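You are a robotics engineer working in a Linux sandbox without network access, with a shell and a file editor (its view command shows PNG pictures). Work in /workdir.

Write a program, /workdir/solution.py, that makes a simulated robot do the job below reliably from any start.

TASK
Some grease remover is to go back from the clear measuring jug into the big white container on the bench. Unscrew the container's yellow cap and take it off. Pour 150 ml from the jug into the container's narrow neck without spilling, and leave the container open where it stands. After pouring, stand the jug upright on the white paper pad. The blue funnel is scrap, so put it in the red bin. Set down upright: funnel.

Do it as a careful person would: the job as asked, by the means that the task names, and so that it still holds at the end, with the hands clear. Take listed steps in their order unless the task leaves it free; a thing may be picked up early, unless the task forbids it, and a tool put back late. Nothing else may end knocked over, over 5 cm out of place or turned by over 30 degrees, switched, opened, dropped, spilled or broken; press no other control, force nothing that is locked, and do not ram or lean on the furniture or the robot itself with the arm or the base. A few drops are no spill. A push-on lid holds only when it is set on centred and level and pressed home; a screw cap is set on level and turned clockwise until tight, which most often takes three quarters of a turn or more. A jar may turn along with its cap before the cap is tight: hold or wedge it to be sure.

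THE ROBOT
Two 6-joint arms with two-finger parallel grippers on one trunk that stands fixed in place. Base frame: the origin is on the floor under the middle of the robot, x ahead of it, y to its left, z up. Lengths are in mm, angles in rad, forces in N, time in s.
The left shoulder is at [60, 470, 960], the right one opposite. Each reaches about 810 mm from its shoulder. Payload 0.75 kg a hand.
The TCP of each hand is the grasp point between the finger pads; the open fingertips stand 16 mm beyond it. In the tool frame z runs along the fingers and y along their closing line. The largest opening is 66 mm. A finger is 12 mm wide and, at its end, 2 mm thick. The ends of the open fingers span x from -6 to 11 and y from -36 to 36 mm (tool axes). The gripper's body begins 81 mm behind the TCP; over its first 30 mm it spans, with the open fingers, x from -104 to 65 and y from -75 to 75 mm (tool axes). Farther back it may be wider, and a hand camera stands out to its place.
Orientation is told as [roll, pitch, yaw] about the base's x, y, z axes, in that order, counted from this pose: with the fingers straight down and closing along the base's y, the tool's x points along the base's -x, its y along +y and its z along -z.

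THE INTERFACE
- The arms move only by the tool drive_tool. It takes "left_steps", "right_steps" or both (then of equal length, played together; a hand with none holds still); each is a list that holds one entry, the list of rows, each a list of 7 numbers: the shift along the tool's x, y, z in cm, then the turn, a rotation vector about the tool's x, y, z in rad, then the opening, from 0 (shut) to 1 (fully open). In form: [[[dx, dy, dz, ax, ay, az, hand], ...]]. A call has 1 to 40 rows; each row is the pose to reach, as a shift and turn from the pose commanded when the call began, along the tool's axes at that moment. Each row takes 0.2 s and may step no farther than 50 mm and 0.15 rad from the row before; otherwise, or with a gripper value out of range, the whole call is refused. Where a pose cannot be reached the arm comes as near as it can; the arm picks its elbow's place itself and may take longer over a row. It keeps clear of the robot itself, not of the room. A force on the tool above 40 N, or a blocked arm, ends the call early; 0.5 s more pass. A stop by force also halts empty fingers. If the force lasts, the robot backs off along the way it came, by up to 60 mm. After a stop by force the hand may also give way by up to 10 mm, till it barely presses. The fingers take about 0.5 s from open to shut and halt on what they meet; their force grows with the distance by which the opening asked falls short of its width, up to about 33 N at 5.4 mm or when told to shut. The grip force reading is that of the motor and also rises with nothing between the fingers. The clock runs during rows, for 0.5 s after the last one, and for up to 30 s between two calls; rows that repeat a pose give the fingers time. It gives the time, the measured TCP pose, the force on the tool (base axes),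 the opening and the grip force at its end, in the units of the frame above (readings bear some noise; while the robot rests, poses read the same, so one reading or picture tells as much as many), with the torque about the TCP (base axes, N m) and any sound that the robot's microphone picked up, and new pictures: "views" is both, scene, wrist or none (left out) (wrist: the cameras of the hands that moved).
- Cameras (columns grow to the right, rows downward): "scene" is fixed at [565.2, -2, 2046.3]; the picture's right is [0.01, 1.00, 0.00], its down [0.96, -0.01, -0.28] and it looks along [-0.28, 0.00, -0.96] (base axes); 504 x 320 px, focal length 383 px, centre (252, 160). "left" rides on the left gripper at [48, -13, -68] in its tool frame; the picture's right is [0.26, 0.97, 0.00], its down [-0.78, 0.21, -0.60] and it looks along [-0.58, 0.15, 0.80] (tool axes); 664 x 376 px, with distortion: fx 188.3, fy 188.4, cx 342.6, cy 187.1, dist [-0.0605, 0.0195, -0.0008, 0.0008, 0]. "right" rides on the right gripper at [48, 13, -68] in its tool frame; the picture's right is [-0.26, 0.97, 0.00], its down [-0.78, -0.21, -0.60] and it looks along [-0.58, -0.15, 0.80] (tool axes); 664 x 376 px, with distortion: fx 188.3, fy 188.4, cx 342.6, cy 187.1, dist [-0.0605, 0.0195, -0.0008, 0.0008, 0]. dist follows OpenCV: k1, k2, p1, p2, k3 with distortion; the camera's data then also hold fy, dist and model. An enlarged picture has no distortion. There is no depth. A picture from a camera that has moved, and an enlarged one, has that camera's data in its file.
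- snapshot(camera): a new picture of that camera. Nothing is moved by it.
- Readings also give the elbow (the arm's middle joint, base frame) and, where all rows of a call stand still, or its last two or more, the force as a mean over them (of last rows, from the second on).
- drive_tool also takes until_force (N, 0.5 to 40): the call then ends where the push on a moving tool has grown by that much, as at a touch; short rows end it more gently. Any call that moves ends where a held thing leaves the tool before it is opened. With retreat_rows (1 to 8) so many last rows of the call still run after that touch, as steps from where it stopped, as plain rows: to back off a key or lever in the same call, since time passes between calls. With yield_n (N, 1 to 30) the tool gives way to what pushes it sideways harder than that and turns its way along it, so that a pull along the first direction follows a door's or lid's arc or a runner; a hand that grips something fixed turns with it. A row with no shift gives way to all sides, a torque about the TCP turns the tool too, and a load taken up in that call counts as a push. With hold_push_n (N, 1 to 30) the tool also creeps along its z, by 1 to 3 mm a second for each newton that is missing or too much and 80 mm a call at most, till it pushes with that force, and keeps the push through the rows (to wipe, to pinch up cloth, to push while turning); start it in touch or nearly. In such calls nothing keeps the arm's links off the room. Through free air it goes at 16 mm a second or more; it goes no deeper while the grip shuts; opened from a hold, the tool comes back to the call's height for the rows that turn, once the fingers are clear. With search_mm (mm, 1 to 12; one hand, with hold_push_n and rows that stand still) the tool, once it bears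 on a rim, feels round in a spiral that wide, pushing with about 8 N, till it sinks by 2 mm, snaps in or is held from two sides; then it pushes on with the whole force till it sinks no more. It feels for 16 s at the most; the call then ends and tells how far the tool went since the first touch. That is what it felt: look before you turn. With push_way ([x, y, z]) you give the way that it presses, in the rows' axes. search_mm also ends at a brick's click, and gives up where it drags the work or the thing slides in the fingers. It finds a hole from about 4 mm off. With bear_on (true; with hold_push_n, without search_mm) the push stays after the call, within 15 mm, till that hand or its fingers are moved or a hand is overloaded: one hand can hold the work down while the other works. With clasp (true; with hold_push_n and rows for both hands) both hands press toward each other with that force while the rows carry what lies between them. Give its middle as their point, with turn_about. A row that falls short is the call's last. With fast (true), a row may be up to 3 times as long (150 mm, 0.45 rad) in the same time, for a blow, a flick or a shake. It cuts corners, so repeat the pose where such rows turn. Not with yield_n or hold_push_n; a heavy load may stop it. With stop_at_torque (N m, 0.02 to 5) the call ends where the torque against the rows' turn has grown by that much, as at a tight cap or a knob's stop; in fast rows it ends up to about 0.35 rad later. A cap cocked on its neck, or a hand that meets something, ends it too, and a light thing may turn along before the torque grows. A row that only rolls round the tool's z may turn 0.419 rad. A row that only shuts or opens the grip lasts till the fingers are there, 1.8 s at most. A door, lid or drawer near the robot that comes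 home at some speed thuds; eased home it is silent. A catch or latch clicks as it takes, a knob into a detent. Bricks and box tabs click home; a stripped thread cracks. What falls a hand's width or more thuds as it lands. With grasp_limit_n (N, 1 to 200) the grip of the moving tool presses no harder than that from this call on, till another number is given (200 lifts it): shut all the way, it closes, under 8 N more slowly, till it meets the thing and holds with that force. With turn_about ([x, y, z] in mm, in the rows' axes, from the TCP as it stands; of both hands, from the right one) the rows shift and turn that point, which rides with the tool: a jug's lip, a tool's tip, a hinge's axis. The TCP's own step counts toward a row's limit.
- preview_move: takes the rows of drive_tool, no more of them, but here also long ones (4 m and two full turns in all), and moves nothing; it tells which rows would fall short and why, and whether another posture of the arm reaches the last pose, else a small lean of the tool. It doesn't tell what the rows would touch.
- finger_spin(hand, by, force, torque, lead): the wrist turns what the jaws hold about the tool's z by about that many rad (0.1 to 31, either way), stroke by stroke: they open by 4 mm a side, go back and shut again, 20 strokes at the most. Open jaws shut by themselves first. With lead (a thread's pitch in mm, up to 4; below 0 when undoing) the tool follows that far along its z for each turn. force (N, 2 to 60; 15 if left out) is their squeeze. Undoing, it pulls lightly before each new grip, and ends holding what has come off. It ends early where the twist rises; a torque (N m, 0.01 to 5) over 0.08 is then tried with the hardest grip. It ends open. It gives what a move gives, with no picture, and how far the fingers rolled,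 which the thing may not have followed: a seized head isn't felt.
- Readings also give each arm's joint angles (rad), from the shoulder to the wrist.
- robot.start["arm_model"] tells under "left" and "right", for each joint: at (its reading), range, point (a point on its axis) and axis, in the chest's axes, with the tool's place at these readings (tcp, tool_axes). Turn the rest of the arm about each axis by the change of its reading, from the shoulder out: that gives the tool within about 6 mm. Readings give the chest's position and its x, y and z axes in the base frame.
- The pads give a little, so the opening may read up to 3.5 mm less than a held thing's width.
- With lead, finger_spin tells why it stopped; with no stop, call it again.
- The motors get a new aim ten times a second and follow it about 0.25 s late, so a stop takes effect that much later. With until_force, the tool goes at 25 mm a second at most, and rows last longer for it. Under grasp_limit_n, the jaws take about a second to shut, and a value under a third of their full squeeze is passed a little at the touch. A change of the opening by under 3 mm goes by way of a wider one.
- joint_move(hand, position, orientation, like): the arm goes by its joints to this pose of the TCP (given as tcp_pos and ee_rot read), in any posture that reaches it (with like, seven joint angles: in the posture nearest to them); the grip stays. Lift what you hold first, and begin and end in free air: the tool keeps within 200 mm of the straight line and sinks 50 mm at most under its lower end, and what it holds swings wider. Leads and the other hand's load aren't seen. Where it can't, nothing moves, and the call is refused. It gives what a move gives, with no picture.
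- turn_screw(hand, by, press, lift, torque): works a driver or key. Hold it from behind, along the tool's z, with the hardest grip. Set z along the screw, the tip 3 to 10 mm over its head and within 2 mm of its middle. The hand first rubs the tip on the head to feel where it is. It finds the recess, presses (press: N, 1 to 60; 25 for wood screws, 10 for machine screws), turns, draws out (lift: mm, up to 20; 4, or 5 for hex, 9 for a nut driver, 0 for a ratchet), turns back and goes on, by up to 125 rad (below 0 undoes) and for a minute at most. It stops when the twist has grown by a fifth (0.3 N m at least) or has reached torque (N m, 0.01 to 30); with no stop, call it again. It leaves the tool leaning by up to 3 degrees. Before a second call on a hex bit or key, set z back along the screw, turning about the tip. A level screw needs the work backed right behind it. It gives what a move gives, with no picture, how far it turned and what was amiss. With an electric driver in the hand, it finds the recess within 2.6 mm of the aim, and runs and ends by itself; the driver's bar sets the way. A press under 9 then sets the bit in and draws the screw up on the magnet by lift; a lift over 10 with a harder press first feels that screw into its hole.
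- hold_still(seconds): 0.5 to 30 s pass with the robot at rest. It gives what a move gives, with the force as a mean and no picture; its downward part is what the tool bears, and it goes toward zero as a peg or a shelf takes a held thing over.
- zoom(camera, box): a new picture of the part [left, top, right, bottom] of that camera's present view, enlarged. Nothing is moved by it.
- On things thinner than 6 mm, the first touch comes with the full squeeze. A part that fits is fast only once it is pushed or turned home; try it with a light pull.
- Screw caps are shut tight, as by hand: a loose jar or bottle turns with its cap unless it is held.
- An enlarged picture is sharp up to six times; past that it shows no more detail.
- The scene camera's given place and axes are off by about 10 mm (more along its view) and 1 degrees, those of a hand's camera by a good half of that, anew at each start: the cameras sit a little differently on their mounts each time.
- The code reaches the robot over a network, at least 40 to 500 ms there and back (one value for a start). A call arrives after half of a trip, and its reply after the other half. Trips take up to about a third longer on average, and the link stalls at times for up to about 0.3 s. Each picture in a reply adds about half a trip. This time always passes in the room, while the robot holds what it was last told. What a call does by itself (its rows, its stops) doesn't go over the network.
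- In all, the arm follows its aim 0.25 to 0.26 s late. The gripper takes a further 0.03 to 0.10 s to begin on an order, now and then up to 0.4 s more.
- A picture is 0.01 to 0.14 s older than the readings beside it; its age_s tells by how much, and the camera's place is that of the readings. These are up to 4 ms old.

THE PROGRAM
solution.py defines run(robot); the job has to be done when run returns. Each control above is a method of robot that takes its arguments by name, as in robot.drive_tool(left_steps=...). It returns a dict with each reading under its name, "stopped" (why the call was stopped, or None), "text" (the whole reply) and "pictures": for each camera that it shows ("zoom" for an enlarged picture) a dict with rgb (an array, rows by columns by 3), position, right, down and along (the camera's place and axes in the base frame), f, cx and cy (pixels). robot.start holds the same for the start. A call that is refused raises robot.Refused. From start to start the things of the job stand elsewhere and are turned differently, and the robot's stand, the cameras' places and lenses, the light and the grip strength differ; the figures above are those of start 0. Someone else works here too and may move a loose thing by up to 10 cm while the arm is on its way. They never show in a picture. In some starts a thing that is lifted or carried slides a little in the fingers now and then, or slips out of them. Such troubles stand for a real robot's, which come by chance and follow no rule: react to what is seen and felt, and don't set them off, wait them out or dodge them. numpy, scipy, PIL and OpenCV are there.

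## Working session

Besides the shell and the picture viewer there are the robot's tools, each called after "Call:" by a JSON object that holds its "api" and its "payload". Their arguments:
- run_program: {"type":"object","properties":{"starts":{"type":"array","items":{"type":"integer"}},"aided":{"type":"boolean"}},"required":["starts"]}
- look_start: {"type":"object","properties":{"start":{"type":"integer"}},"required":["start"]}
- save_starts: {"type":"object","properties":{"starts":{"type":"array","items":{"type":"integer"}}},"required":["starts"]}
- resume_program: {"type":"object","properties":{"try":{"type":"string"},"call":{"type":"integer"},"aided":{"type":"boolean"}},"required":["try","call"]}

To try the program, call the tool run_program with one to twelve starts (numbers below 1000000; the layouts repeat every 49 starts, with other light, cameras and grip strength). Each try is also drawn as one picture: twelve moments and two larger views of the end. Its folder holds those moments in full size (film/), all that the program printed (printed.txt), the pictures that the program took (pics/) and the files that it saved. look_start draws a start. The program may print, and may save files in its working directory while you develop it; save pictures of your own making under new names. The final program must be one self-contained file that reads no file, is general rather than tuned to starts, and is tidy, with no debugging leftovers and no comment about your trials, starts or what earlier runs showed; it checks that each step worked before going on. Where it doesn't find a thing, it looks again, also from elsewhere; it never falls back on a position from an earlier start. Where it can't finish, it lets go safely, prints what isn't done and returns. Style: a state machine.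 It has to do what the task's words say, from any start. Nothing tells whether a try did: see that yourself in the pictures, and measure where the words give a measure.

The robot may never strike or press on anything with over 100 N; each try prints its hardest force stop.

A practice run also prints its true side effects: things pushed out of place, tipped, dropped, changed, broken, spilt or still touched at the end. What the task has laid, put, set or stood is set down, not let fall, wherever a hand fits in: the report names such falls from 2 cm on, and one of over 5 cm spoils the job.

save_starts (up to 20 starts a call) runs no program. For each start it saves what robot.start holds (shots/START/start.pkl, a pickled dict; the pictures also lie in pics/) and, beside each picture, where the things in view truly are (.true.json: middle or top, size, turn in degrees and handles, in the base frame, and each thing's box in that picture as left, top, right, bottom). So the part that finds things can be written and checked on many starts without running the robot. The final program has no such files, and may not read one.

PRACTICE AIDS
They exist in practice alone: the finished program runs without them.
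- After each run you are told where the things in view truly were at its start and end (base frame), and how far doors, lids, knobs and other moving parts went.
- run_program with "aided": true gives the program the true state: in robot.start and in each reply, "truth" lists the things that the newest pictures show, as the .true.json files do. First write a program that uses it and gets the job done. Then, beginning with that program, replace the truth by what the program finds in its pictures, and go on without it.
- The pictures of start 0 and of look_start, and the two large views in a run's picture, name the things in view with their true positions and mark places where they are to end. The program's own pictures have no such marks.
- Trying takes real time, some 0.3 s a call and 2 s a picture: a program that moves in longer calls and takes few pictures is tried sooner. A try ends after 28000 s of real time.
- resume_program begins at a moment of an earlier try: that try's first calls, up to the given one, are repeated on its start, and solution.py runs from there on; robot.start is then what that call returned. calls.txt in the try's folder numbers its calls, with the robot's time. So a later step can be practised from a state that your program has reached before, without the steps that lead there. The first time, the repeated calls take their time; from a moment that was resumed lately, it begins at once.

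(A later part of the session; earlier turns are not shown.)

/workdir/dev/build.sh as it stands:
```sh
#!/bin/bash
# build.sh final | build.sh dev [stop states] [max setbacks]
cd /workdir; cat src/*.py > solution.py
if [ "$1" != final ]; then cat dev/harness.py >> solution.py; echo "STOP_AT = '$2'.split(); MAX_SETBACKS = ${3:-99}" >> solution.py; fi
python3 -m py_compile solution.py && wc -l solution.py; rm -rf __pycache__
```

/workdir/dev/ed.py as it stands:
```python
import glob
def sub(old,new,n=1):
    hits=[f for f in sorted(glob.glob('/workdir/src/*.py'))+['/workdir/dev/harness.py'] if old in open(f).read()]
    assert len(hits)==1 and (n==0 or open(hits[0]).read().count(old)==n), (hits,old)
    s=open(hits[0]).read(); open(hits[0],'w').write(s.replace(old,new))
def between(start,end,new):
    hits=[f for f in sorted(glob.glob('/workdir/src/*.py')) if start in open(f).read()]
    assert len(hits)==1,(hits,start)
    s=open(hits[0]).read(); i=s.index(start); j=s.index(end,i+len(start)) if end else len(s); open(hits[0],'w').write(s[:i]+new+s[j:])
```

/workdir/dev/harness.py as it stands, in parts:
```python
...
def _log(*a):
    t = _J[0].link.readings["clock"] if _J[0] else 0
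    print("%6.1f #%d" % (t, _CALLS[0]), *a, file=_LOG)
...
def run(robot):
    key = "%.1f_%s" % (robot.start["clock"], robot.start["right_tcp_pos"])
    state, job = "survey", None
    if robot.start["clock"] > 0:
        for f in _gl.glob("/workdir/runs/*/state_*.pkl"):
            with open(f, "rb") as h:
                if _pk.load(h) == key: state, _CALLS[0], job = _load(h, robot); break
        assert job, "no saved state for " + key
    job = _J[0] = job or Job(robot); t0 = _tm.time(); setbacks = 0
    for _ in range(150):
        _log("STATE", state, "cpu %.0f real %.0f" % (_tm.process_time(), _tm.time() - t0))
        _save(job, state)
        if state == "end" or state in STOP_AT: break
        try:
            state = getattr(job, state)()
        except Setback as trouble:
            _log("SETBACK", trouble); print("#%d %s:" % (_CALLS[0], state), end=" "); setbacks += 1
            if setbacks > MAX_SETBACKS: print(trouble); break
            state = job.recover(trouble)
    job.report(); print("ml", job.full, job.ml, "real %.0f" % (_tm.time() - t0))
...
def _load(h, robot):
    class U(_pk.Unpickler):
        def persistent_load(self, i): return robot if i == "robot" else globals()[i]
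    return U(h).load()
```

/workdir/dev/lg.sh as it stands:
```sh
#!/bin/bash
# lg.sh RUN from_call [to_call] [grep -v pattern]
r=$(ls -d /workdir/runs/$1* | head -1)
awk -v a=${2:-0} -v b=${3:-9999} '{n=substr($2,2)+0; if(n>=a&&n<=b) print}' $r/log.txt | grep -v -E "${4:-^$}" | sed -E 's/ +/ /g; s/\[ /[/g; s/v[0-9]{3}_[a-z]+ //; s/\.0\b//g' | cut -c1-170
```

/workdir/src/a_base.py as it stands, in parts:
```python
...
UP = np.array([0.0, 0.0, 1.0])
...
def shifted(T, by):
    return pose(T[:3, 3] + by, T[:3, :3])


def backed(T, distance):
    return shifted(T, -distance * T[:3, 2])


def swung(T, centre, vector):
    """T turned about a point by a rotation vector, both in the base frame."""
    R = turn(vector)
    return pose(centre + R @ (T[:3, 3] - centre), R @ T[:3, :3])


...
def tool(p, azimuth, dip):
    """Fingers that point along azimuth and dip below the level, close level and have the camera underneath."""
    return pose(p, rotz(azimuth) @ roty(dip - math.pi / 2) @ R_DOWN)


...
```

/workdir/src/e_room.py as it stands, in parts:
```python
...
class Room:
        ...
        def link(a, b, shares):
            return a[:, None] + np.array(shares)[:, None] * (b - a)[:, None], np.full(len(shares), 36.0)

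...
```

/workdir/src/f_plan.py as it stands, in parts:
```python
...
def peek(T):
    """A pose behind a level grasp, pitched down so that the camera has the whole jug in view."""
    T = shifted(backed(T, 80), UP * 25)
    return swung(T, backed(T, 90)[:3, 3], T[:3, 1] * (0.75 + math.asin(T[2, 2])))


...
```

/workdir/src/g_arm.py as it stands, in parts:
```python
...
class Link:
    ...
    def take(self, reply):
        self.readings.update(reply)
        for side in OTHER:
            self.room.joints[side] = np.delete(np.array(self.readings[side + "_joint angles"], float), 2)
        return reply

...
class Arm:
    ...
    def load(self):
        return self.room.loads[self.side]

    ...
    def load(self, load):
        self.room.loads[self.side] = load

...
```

Call:
{"api": "resume_program", "payload": {"try": "023_start2", "call": 78, "aided": true}}

```text
start 2: the program crashed; ended at 146 s after 0 calls; force stops 0; side effects: none; picture: runs/024_start2/film.png
truly, at the start (base frame, mm): grease remover container middle [309.0, 50.0, 941.0], turned 90.0 degrees; measuring jug middle [309.0, -240.0, 872.0], turned -90.0 degrees; inspection pad middle [522.0, -287.0, 804.0], turned -95.0 degrees; funnel middle [337.0, 340.0, 862.0], turned 154.0 degrees; reject bin top [464.0, 10.0, 804.0], turned 0.0 degrees; steel ring middle [607.0, 490.0, 893.0], turned -20.0 degrees; air valve middle [592.0, -450.0, 860.0], turned to 0.0 degrees (shut 0.0, open 90.0); lid middle [309.0, 50.0, 1075.0], turned 90.0 degrees
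truly, at the end (base frame, mm): grease remover container middle [320.0, 49.0, 941.0], turned 95.0 degrees; measuring jug middle [309.0, -240.0, 872.0], turned -90.0 degrees; inspection pad middle [522.0, -287.0, 804.0], turned -95.0 degrees; funnel middle [337.0, 340.0, 862.0], turned 154.0 degrees; reject bin top [464.0, 10.0, 804.0], turned 0.0 degrees; lid middle [393.0, -405.0, 811.0], turned 48.0 degrees; air valve middle [592.0, -450.0, 860.0], turned to 0.0 degrees (shut 0.0, open 90.0); sponge middle [634.0, -335.0, 816.0]; tool drawer middle [403.0, -130.0, 687.0], slid to 0.0 (shut 0.0, open 360.0); nail brush middle [659.0, -210.0, 817.0], turned -88.0 degrees; emergency stop button middle [775.0, -360.0, 889.0], slid to 0.0 (shut 0.0, open 8.0); rubber stamp middle [629.0, -95.0, 839.0], turned -90.0 degrees; belt speed dial middle [775.0, -265.0, 870.0], turned to 60.0 degrees (shut 0.0, open 120.0); reject bin middle [464.0, 10.0, 862.0], turned 0.0 degrees; reset button middle [775.0, -205.0, 864.0], slid to -0.0 (shut 0.0, open 4.0)
truly, parts that move: air valve turns from 0 (shut) to 90 (open) degrees: 0 at the start, 0 to 0 on the way, 0 at the end; height gauge lever turns from 0 (shut) to 60 (open) degrees: -0 at the start, -0 to -0 on the way, -0 at the end; gauge platen slides from 0 (shut) to 55 (open) mm: -0 at the start, -0 to -0 on the way, -0 at the end; tool drawer slides from 0 (shut) to 360 (open) mm: 0 at the start, 0 to 0 on the way, 0 at the end; emergency stop button slides from 0 (shut) to 8 (open) mm: 0 at the start, 0 to 0 on the way, 0 at the end; belt speed dial turns from 0 (shut) to 120 (open) degrees: 60 at the start, 60 to 60 on the way, 60 at the end; reset button slides from 0 (shut) to 4 (open) mm: -0 at the start, -0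 to -0 on the way, -0 at the end
Traceback (most recent call last):
  File "solution.py", line 1846, in run
    assert job, "no saved state for " + key
           ^^^
AssertionError: no saved state for 146.0_[392.6, -402.8, 817.1]
```

```bash
cd /workdir; dev/lg.sh 024 88 | tail -150
```

```text
(no output)
```

```bash
cd /workdir; python3 - <<'EOF'
import pickle,glob
for f in sorted(glob.glob('runs/023*/state*')): print(f,pickle.load(open(f,'rb')))
EOF
sed -n 76,80p runs/023*/calls.txt; cat > /tmp/e.py <<'EOF'
exec(open('/workdir/dev/ed.py').read())
sub('''    T = shifted(backed(T, 80), UP * 25)
    return swung(T, backed(T, 90)[:3, 3], T[:3, 1] * (0.75 + math.asin(T[2, 2])))
''','''    return tool(backed(T, 75)[:3, 3] + UP * 10, math.atan2(T[1, 2], T[0, 2]), 0.8)
''')
EOF
python3 /tmp/e.py
```

```text
runs/023_start2/state_000_survey.pkl 0.0_[300.5, -470.3, 1158.3]
runs/023_start2/state_012_choose.pkl 4.7_[248.7, -629.3, 1153.0]
runs/023_start2/state_012_hold_container.pkl 4.7_[248.7, -629.3, 1153.0]
runs/023_start2/state_020_unscrew_cap.pkl 28.5_[247.9, -629.0, 1152.5]
runs/023_start2/state_062_release_container.pkl 118.8_[319.8, 43.1, 1125.9]
runs/023_start2/state_066_lay_cap.pkl 128.9_[319.8, 42.4, 1130.9]
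runs/023_start2/state_078_survey.pkl 146.0_[392.7, -402.7, 817.3]
runs/023_start2/state_088_choose.pkl 152.8_[246.2, -627.9, 1155.1]
runs/023_start2/state_088_take_jug.pkl 152.8_[246.2, -627.9, 1155.1]
76 143.8 s drive_tool
77 144.6 s drive_tool
78 146.0 s drive_tool
79 147.6 s drive_tool
80 152.8 s drive_tool
```

```bash
cd /workdir; cat > /tmp/e.py <<'EOF'
exec(open('/workdir/dev/ed.py').read())
sub('''for f in _gl.glob("/workdir/runs/*/state_*.pkl"):
            with open(f, "rb") as h:
                if _pk.load(h) == key: state, _CALLS[0], job = _load(h, robot); break
        assert job, "no saved state for " + key
''','''for f in sorted(_gl.glob("/workdir/runs/*/state_*.pkl"), reverse=True):
            with open(f, "rb") as h:
                t, p = _pk.load(h).split("_")
                if abs(float(t) - robot.start["clock"]) < 0.35 and np.abs(np.array(eval(p)) - robot.start["right_tcp_pos"]).max() < 3:
                    state, _CALLS[0], job = _load(h, robot); _J[0] = job; job.link.take(robot.start); _log("RESUMED", f); break
        assert job, "no saved state for " + key
''')
EOF
python3 /tmp/e.py; dev/build.sh dev "" 0
```

```text
1872 solution.py
```

Call:
{"api": "resume_program", "payload": {"try": "023_start2", "call": 80, "aided": true}}

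```text
start 2: the program ran to its end; ended at 168 s after 6 calls; force stops 0; side effects: none; picture: runs/025_start2/film.png
truly, at the start (base frame, mm): grease remover container middle [309.0, 50.0, 941.0], turned 90.0 degrees; measuring jug middle [309.0, -240.0, 872.0], turned -90.0 degrees; inspection pad middle [522.0, -287.0, 804.0], turned -95.0 degrees; funnel middle [337.0, 340.0, 862.0], turned 154.0 degrees; reject bin top [464.0, 10.0, 804.0], turned 0.0 degrees; steel ring middle [607.0, 490.0, 893.0], turned -20.0 degrees; air valve middle [592.0, -450.0, 860.0], turned to 0.0 degrees (shut 0.0, open 90.0); lid middle [309.0, 50.0, 1075.0], turned 90.0 degrees
truly, at the end (base frame, mm): grease remover container middle [320.0, 49.0, 941.0], turned 95.0 degrees; measuring jug middle [309.0, -240.0, 872.0], turned -90.0 degrees; inspection pad middle [522.0, -287.0, 804.0], turned -95.0 degrees; funnel middle [337.0, 340.0, 862.0], turned 154.0 degrees; reject bin top [464.0, 10.0, 804.0], turned 0.0 degrees; lid middle [393.0, -405.0, 811.0], turned 48.0 degrees; tool drawer middle [403.0, -130.0, 687.0], slid to 0.0 (shut 0.0, open 360.0); air valve middle [592.0, -450.0, 860.0], turned to 0.0 degrees (shut 0.0, open 90.0); sponge middle [634.0, -335.0, 816.0]; reject bin middle [464.0, 10.0, 862.0], turned 0.0 degrees; nail brush middle [659.0, -210.0, 817.0], turned -88.0 degrees; rubber stamp middle [629.0, -95.0, 839.0], turned -90.0 degrees
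truly, parts that move: air valve turns from 0 (shut) to 90 (open) degrees: 0 at the start, 0 to 0 on the way, 0 at the end; tool drawer slides from 0 (shut) to 360 (open) mm: 0 at the start, 0 to 0 on the way, 0 at the end; emergency stop button slides from 0 (shut) to 8 (open) mm: 0 at the start, 0 to 0 on the way, 0 at the end; belt speed dial turns from 0 (shut) to 120 (open) degrees: 60 at the start, 60 to 60 on the way, 60 at the end; reset button slides from 0 (shut) to 4 (open) mm: -0 at the start, -0 to -0 on the way, -0 at the end
#94 take_jug: the jug is not where it was
Not done: 150 ml are not poured
Not done: the jug is not on the pad
Not done: the funnel is not upright in the bin
Poured 0 ml
ml None 382.74071287812114 real 19
```

```bash
cd /workdir; dev/lg.sh 025 88 | tail -150
```

```text
 152.8 #88 RESUMED /workdir/runs/023_start2/state_088_take_jug.pkl
 152.8 #88 STATE take_jug cpu 0 real 0
 160.9 #90 mv right [252. -333. 927.] err [-0.8 0.3 1.4] 1.2deg w 33 F [-4, -10.6, -0.6] bend 2.53
 160.9 #91 gauge 0.48 ml 298.3 d [-7.86 13.79 6.68] (316 -220 807 y-92 t2.3) jug=[309, -240, 872] y-90 t0
 167 #92 mv right [241. -318. 917.] err [1.6 -0.8 0.1] 0.2deg w 33 F [1.6, -8.3, 6.6] bend 2.61
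 168.4 #93 mv right [269. -318. 908.] err [0.7 0.4 -0.7] 0.2deg w 33 F [-2.9, -4.2, 7.1] bend 2.61
 168.4 #94 gauge 0.19 ml 382.7 d [-2.86 -2.55 4.33] (292 -217 814 y-97 t17.1) jug=[309, -240, 872] y-90 t0
 168.4 #94 SETBACK the jug is not where it was
```

```bash
cd /workdir; ls; wc -l src/*; ls runs | tail -5; cat dev/build.sh
```

```text
dev
pics
runs
shots
solution.py
src
start0
  214 src/a_base.py
   67 src/b_jug.py
  169 src/c_vision.py
  194 src/d_things.py
  170 src/e_room.py
  224 src/f_plan.py
  133 src/g_arm.py
  111 src/h_eyes.py
  121 src/i_pour.py
  351 src/j_job.py
 1754 total
021_start2
022_start2
023_start2
024_start2
025_start2
#!/bin/bash
# build.sh final | build.sh dev [stop states] [max setbacks]
cd /workdir; cat src/*.py > solution.py
if [ "$1" != final ]; then cat dev/harness.py >> solution.py; echo "STOP_AT = '$2'.split(); MAX_SETBACKS = ${3:-99}" >> solution.py; fi
python3 -m py_compile solution.py && wc -l solution.py; rm -rf __pycache__
```

```bash
cd /workdir; cat src/a_base.py src/b_jug.py src/c_vision.py
```

```text
"""Pours 150 ml from the measuring jug back into the container, then puts the jug and the funnel away.

The overhead camera finds the things and the hand cameras refine each grasp, both by fitting outlines of known
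shapes. One hand holds the container while the other unscrews the cap. The right hand pours while the left
hand's camera watches the neck, the lip and the liquid from the side. Lengths are in mm, angles in rad.
"""
import itertools
import math
from typing import NamedTuple

import cv2
import numpy as np
from scipy.optimize import brentq
from scipy.spatial.transform import Rotation

AMOUNT = 150.0
BENCH = 800.0
CAP_SEAT, MOUTH_HEIGHT, PAD_TOP, BIN_FLOOR = 264.0, 266.0, 9.0, 4.0
UP = np.array([0.0, 0.0, 1.0])
OTHER = {"left": "right", "right": "left"}


class Setback(Exception):
    """A step did not work; the state machine looks again and tries anew."""


# ---------------------------------------------------------------- geometry

def unit(v):
    return np.asarray(v, float) / np.linalg.norm(v)


def rotz(a):
    c, s = math.cos(a), math.sin(a)
    return np.array([[c, -s, 0], [s, c, 0], [0, 0, 1.0]])


def roty(a):
    c, s = math.cos(a), math.sin(a)
    return np.array([[c, 0, s], [0, 1.0, 0], [-s, 0, c]])


def turn(vector):
    return cv2.Rodrigues(np.asarray(vector, float))[0]


def rotvec(R):
    return Rotation.from_matrix(R).as_rotvec()


def heading(a):
    return np.array([math.cos(a), math.sin(a), 0.0])


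def wrap(a):
    return (a + math.pi) % (2 * math.pi) - math.pi


def pose(p, R=np.eye(3)):
    T = np.eye(4)
    T[:3, :3], T[:3, 3] = R, p
    return T


def inverse(T):
    return pose(-T[:3, 3] @ T[:3, :3], T[:3, :3].T)


def carry(T, points):
    return np.asarray(points, float) @ T[:3, :3].T + T[:3, 3]


def yaw_of(T):
    return math.atan2(T[1, 0], T[0, 0])


def tilt_of(T):
    return math.acos(min(1.0, T[2, 2]))


def apart(A, B):
    return float(np.linalg.norm(A[:3, 3] - B[:3, 3]))


def shifted(T, by):
    return pose(T[:3, 3] + by, T[:3, :3])


def backed(T, distance):
    return shifted(T, -distance * T[:3, 2])


def swung(T, centre, vector):
    """T turned about a point by a rotation vector, both in the base frame."""
    R = turn(vector)
    return pose(centre + R @ (T[:3, 3] - centre), R @ T[:3, :3])


def moved(T, x, pivot):
    """T shifted by x[:3] and turned by x[3:6] about its own point pivot."""
    return shifted(swung(T, carry(T, pivot), x[3:6]), x[:3])


def blend(A, B, t):
    return pose(A[:3, 3] + t * (B[:3, 3] - A[:3, 3]), A[:3, :3] @ turn(t * rotvec(A[:3, :3].T @ B[:3, :3])))


def line(*corners):
    """Poses close together on straight lines through the corners."""
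    poses = [corners[0]]
    for A, B in zip(corners, corners[1:]):
        n = max(1, math.ceil(apart(A, B) / 25), math.ceil(np.linalg.norm(rotvec(A[:3, :3].T @ B[:3, :3])) / 0.15))
        poses += [blend(A, B, (i + 1) / n) for i in range(n)]
    return poses


def ring(r, z, n=48):
    a = np.arange(n) * 2 * math.pi / n
    return np.stack([r * np.cos(a), r * np.sin(a), np.full(n, float(z))], 1)


def box(xs, ys, zs):
    return np.array([[x, y, z] for z in zs for x in xs for y in ys], float)


# ---------------------------------------------------------------- kinematics

R_DOWN = np.diag([-1.0, 1.0, -1.0])
SHOULDER = {"left": np.array([60.0, 470.0, 960.0]), "right": np.array([60.0, -470.0, 960.0])}
MIRROR = {"left": np.array([-1.0, 1, 1, -1, 1, -1]), "right": np.ones(6)}
UPPER, FORE, HAND, CRANK = 305.9, 300.0, 199.7, 0.196
Q_LO = np.array([-3.054, -1.815, 0.035, -3.054, -1.832, -3.054])
Q_HI = np.array([3.054, 1.221, 3.106, 3.054, 2.199, 3.054])
PARK = np.array([-0.7, -0.45, 1.7, 0.0, 1.7, 0.0])
LENS = {"left": np.array([48.0, -13.0, -68.0]), "right": np.array([48.0, 13.0, -68.0])}


def tool(p, azimuth, dip):
    """Fingers that point along azimuth and dip below the level, close level and have the camera underneath."""
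    return pose(p, rotz(azimuth) @ roty(dip - math.pi / 2) @ R_DOWN)


def gaze(side, eye, target, aside=0.0):
    """The tool's pose that has its camera at eye and the target in the picture, clear of the fingers."""
    d = unit(target - eye)
    R = tool(eye, math.atan2(d[1], d[0]) + aside, 0.2 - math.asin(d[2]))[:3, :3]
    return pose(eye - R @ LENS[side], R)


def hinges(angles, i, j):
    R = np.tile(np.eye(3), (len(angles), 1, 1))
    R[:, i, i] = R[:, j, j] = np.cos(angles)
    R[:, j, i], R[:, i, j] = np.sin(angles), -np.sin(angles)
    return R


def chain(side, Q):
    """Elbows, wrists and tool poses for rows of joint angles."""
    q = (np.atleast_2d(Q) * MIRROR[side]).T
    base = hinges(q[0], 0, 1)
    elbow = SHOULDER[side] + (base @ hinges(q[1] + CRANK, 2, 0))[:, :, 2] * UPPER
    fore = base @ hinges(q[1] + q[2], 2, 0)
    wrist = elbow + fore[:, :, 2] * FORE
    T = np.tile(np.eye(4), (len(wrist), 1, 1))
    T[:, :3, :3] = fore @ hinges(q[3], 0, 1) @ hinges(q[4], 2, 0) @ hinges(q[5], 0, 1)
    T[:, :3, 3] = wrist + T[:, :3, 2] * HAND
    return elbow, wrist, T


def fk(side, q):
    return chain(side, q)[2][0]


def ik(side, T):
    w = T[:3, 3] - T[:3, 2] * HAND - SHOULDER[side]
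    c = (w @ w - UPPER ** 2 - FORE ** 2) / (2 * UPPER * FORE)
    if abs(c) > 0.99:
        return []
    bend = math.acos(c)
    q0 = math.atan2(w[1], w[0])
    q1 = math.atan2(math.hypot(w[0], w[1]), w[2]) - math.atan2(FORE * math.sin(bend), UPPER + FORE * c) - CRANK
    W = (rotz(q0) @ roty(q1 + bend + CRANK)).T @ T[:3, :3]
    both = (np.array([q0, q1, bend + CRANK, math.atan2(s * W[1, 2], s * W[0, 2]), s * math.acos(max(-1, min(1, W[2, 2]))),
                      math.atan2(s * W[2, 1], -s * W[2, 0])]) * MIRROR[side] for s in (1, -1))
    return [q for q in both if np.all(q > Q_LO + 0.04) and np.all(q < Q_HI - 0.04)]


def trace(side, poses, near):
    """Joint angles along the poses, each in the posture nearest to the one before; None if out of reach."""
    Q = []
    for T in poses:
        options = ik(side, T)
        if not options:
            return None
        near = min(options, key=lambda q: np.abs(q - near).sum())
        Q.append(near)
    return np.array(Q)


def traces(side, poses):
    """The joint paths along the poses, one for each posture of the wrist."""
    return [Q for Q in (trace(side, poses, q) for q in ik(side, poses[0])) if Q is not None]


def resampled(side, Q, stride, swing):
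    """The joint path in even steps, none of which takes the tool farther than stride or a joint than swing."""
    fine = np.vstack([np.linspace(a, b, int(np.abs(b - a).max() / 0.04) + 2)[:-1] for a, b in zip(Q, Q[1:])] + [Q[-1]])
    T = chain(side, fine)[2]
    spin = np.linalg.norm(np.diff(T[:, :3, :3], axis=0), axis=(1, 2)) / math.sqrt(2)
    size = np.max([np.linalg.norm(np.diff(T[:, :3, 3], axis=0), axis=1) / stride, spin / swing,
                   np.abs(np.diff(fine, axis=0)).max(1) / swing], axis=0)
    s = np.append(0, np.cumsum(size + 1e-9))
    even = np.linspace(0, s[-1], math.ceil(s[-1]) + 1)
    return np.stack([np.interp(even, s, joint) for joint in fine.T], 1)


# ---------------------------------------------------------------- the jug and its liquid

JUG_LIP = np.array([-70.0, 0.0, 144.0])
JUG_MIDDLE = np.array([0.0, 0.0, 70.0])
JUG_FLOOR = 4.6
MARK_HEIGHTS = (37.7, 52.8, 67.3, 81.4, 95.1, 108.4, 121.3)


def jug_wall(z):
    return 50.1 + 0.067 * z


def jug_rim(n=96):
    a = np.linspace(-math.pi, math.pi, n, endpoint=False)
    spout = np.exp(-(a / math.radians(17.5)) ** 2)
    r = 58.6 + 11.4 * spout
    return np.stack([-r * np.cos(a), r * np.sin(a), 144.5 - 0.5 * spout], 1)


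def jug_marks():
    """For each mark of the scale four points along it, then a short stroke across its end."""
    points = []
    for k, z in enumerate(MARK_HEIGHTS):
        first, last = -110.5, -100.5 if k % 2 else -93.0
        a = np.radians([*np.linspace(first + 1, last - 1, 4), first, first])
        h = z + np.array([0, 0, 0, 0, -0.3, 0.3])
        points.append(np.stack([jug_wall(h) * np.cos(a), jug_wall(h) * np.sin(a), h], 1))
    return np.vstack(points)


JUG = np.vstack([jug_rim(), ring(jug_wall(1.5), 1.5), ring(jug_wall(110), 110), jug_marks()])
SLICES = np.linspace(JUG_FLOOR, 144, 141)[:-1] + (144 - JUG_FLOOR) / 280


def volume(level, slope):
    """Millilitres below a surface that cuts the jug's axis at level and rises by slope toward the spout."""
    r = 48.3 + 0.0635 * SLICES
    d = np.clip((SLICES - level) / (max(slope, 0.02) * r), -1, 1)
    return (r * r * (np.arccos(d) - d * np.sqrt(1 - d * d))).sum() * (144 - JUG_FLOOR) / 140e3


def brim_volume(tilt):
    return volume(JUG_LIP[2] + (JUG_LIP[0] + 1) * math.tan(tilt), math.tan(tilt))


def brim_tilt(ml):
    return brentq(lambda tilt: brim_volume(tilt) - np.clip(ml, 20, 900), 0.2, 1.45)


def liquid(ml, up, n=64):
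    """The corners of the liquid in the jug's frame: a ring on the floor, then the ring of the surface."""
    g = np.array([up[0], up[1], 0.0]) / up[2]
    level = brentq(lambda z: volume(z, np.linalg.norm(g)) - max(ml, 5), -600, 300, xtol=1e-6)
    e = ring(1, 0, n)
    room = level - JUG_FLOOR - 48.3 * (e @ g)
    low = e * 48.3 + UP * JUG_FLOOR
    top = low + np.clip(room / (1 + 0.058 * (e @ g)), 0, 139)[:, None] * (e * 0.058 + UP)
    dry = np.minimum(room, 0)[:, None] * g / max(g @ g, 1e-9)
    return np.vstack([low + dry, top + dry])


def pour_pose(lip, azimuth, tilt):
    """The jug's pose with its lip at that place, pouring toward azimuth."""
    R = rotz(azimuth + math.pi) @ roty(-tilt)
    return pose(np.array(lip, float) - R @ JUG_LIP, R)


# ---------------------------------------------------------------- pictures and outline fitting

def camera_pose(picture):
    u, _, vt = np.linalg.svd(np.array([picture["right"], picture["down"], picture["along"]], float).T)
    return pose(picture["position"], u @ vt)


def grey_gains(rgb):
    """Gains that take the camera's colour cast out of what is nearly grey."""
    px = rgb.reshape(-1, 3).astype(np.float32)
    px = px[(px.min(1) > 60) & (px.max(1) < 240) & (np.ptp(px, axis=1) < 0.25 * px.max(1))]
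    return np.median(px[:, 1:2] / px, axis=0) if len(px) else np.ones(3, np.float32)


def sample(image, uv):
    uv = np.asarray(uv, np.float32) - 0.5
    return cv2.remap(image, uv[..., 0], uv[..., 1], cv2.INTER_LINEAR, borderMode=cv2.BORDER_REPLICATE)


class View:
    """A picture taken from the camera pose T, with its feature maps."""

    def __init__(self, picture, T, gains):
        self.p, self.R = T[:3, 3], T[:3, :3]
        self.f = np.array([picture["f"], picture.get("fy", picture["f"])], float)
        self.c = np.array([picture["cx"], picture["cy"]], float)
        self.dist = np.array(picture.get("dist", np.zeros(5)), float)
        self.size = np.array(picture["rgb"].shape[1::-1])
        self.image = cv2.GaussianBlur(picture["rgb"].astype(np.float32), (0, 0), 0.6) * gains
        self.maps = {}

    def project(self, points):
        X = (np.asarray(points, float) - self.p) @ self.R
        x = X[..., :2] / np.maximum(X[..., 2:], 5)
        if self.dist.any():
            r2 = np.minimum((x ** 2).sum(-1, keepdims=True), 6)
            x = x * (1 + self.dist[0] * r2 + self.dist[1] * r2 ** 2)
        return x * self.f + self.c

    def inside(self, uv):
        return np.all((uv > 2) & (uv < self.size - 2), axis=-1)

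    def map(self, kind):
        if kind not in self.maps:
            r, g, b = cv2.split(self.image)
            total = (r + g + b) / 3 + 25
            recipes = {
                "yellow": lambda: np.clip((np.minimum(r, g) - b) / total / 0.45, 0, 1),
                "brown": lambda: np.clip((r / 2 + g / 2 - b) / total / 0.2, -0.2, 1),
                "liquid": lambda: 0.35 * self.map("brown") - 0.9 * np.log(b + 25),
                "blue": lambda: np.clip((b - r) / total / 0.5, 0, 1),
                "red": lambda: np.clip((r - np.maximum(g, b)) / total / 0.5, 0, 1),
                "tick": lambda: np.clip((r - g) / total / 0.25, -0.3, 1),
                "tick end": lambda: self.map("tick"),
                "glint": lambda: np.clip(total - cv2.medianBlur(total, 5), 0, 20) / 12,
                "white": lambda: np.log(np.minimum(np.minimum(r, g), b) + 25) * 2,
                "dark": lambda: -np.log(total) * 2,
                "edge": lambda: self.image,
                "faint": lambda: self.image,
            }
            self.maps[kind] = recipes[kind]().astype(np.float32)
        return self.maps[kind]


def hull(uv, first=0):
    """The convex outline of picture points, as pairs of their numbers."""
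    i = cv2.convexHull(uv.astype(np.float32), returnPoints=False)[:, 0] + first
    return np.stack([i, np.roll(i, -1)], 1)


def strand(n, first=0, closed=False):
    i = np.arange(n) + first
    return np.stack([i, np.roll(i, -1)], 1)[:n if closed else n - 1]


def within(c, outline, margin=-0.7):
    d = np.roll(outline, -1, axis=0) - outline
    n = np.stack([d[:, 1], -d[:, 0]], 1) / (np.linalg.norm(d, axis=1)[:, None] + 1e-9)
    return (c @ n.T - (outline * n).sum(1)).max(1) < margin


def probes(uv, segments, spacing=3.0):
    """Points spread evenly over the segments: the segment of each, its share of the way along, and its normal."""
    d = uv[segments[:, 1]] - uv[segments[:, 0]]
    size = np.linalg.norm(d, axis=1) + 1e-9
    end = np.cumsum(size)
    count = int(np.clip(end[-1] / spacing, min(len(segments), 12), 160))
    s = (np.arange(count) + 0.5) * end[-1] / count
    k = np.searchsorted(end, s)
    return segments[k], (1 - (end[k] - s) / size[k])[:, None], np.stack([d[k, 1], -d[k, 0]], 1) / size[k, None]


def feel(view, kind, c, n, reach):
    """Looks along the normals n from the points c for a feature; gives its offset and how clear it is."""
    blur = max(1.0, reach / 5)
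    o = np.arange(-reach - 3 * blur, reach + 3 * blur + 0.01, 0.5)
    along = np.stack([-n[:, 1], n[:, 0]], 1)
    across = o[None, :, None] * n[:, None]
    profile = sum(sample(view.map(kind), (c + k * along)[:, None] + across) for k in (-2, -1, 0, 1, 2)) / 5
    k = np.arange(-int(6 * blur), int(6 * blur) + 1) * 0.5 / blur
    if kind in ("tick", "glint"):
        kernel = (1 - (k / 1.4) ** 2) * np.exp(-(k / 1.4) ** 2 / 2)
        kernel = kernel - kernel.mean()
        kernel = kernel / kernel[kernel > 0].sum() * 2 * blur ** 0.5
    else:
        kernel = -k * np.exp(-k ** 2 / 2)
        kernel = kernel / kernel[kernel > 0].sum()
    response = cv2.filter2D(profile, -1, kernel[None].astype(np.float32), borderType=cv2.BORDER_REPLICATE)
    if kind == "tick end":
        response = 2 * np.abs(response)
    if kind in ("edge", "faint"):
        response = np.linalg.norm(response, axis=2) / (profile.mean((1, 2))[:, None] + 25) * (2.5 if kind == "edge" else 5)
    before, here, after, o = response[:, :-2], response[:, 1:-1], response[:, 2:], o[1:-1]
    strength = np.minimum(here, 0.6 + 0.1 * here) * ((here >= before) & (here >= after) & (np.abs(o) <= reach))
    peak = np.arange(len(c)), (strength * np.exp(-(o / reach) ** 2 / 2)).argmax(1)
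    bend = np.maximum(2 * here - before - after, 1e-6)[peak]
    return o[peak[1]] + 0.25 * np.clip((after - before)[peak] / bend, -1, 1), np.clip(strength[peak] / 0.15 - 0.5, 0, 1)


def fit(view, model, x0, spread, reaches, start=None, covers=()):
    """Varies x till the curves of the model lie on the picture's features; x0 and spread are the prior.

    The model is (points(x), curves(uv, reach), weights); covers are outlines of what stands in front.
    Gives the weighted share of the curves that was found, and x.
    """
    points, curves, weights = model
    x0, spread = np.array(x0, float), np.array(spread, float)
    x = np.array(x0 if start is None else start, float)
    free = np.flatnonzero(spread > 0)
    for reach in reaches:
        uv = view.project(points(x))
        parts = []
        for name, kind, segments, *fronts in curves(uv, reach):
            if len(segments):
                seg, t, n = probes(uv, segments)
                c = uv[seg[:, 0]] * (1 - t) + uv[seg[:, 1]] * t
                shown = np.all([view.inside(c)] + [~within(c, o) for o in fronts] + [~within(c, o, 3) for o in covers], axis=0)
                if shown.any():
                    seg, t, n, c = seg[shown], t[shown], n[shown], c[shown]
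                    offset, clear = feel(view, kind, c, n, reach)
                    share = np.full(len(c), 1 / max(len(c), 0.4 * len(shown)))
                    parts.append((seg, t, n, (c * n).sum(1) + offset, clear, share, np.full(len(c), name)))
        if not parts:
            return 0.0, x
        seg, t, n, goal, clear, share, names = (np.concatenate(a) for a in zip(*parts))

        def at(p):
            q = view.project(points(p))
            return ((q[seg[:, 0]] * (1 - t) + q[seg[:, 1]] * t) * n).sum(1)

        now = at(x)
        J = np.stack([(at(x + 1e-3 * np.diag(spread)[i]) - now) / 1e-3 for i in free], 1)
        step = np.zeros(len(free))
        for _ in range(6):
            miss = goal - now - J @ step
            w = clear / (1 + (miss / max(0.6, reach / 4)) ** 2) * min(1.0, 100 / len(miss)) / max(0.5, reach / 5) ** 2
            step = np.linalg.solve(J.T @ (J * w[:, None]) + np.eye(len(free)), J.T @ (w * (goal - now)) - (x - x0)[free] / spread[free])
        x[free] += step * spread[free]
    found = share * clear * (np.abs(goal - at(x)) < 1.3)
    return sum(w * found[names == name].sum() for name, w in weights.items()) / sum(weights.values()), x


def best_fit(view, model, x0, spread, tries, reaches=(24, 16, 10, 6, 4, 3, 2), covers=()):
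    """The best of several fits that begin at scattered values."""
    scatter = np.random.default_rng(0).normal(size=(tries, len(x0))) * spread * np.linspace(0, 1, tries)[:, None] ** 0.5
    fits = (fit(view, model, x0, spread, reaches, x0 + s, covers) for s in scatter)
    return max(fits, key=lambda found: found[0])
```

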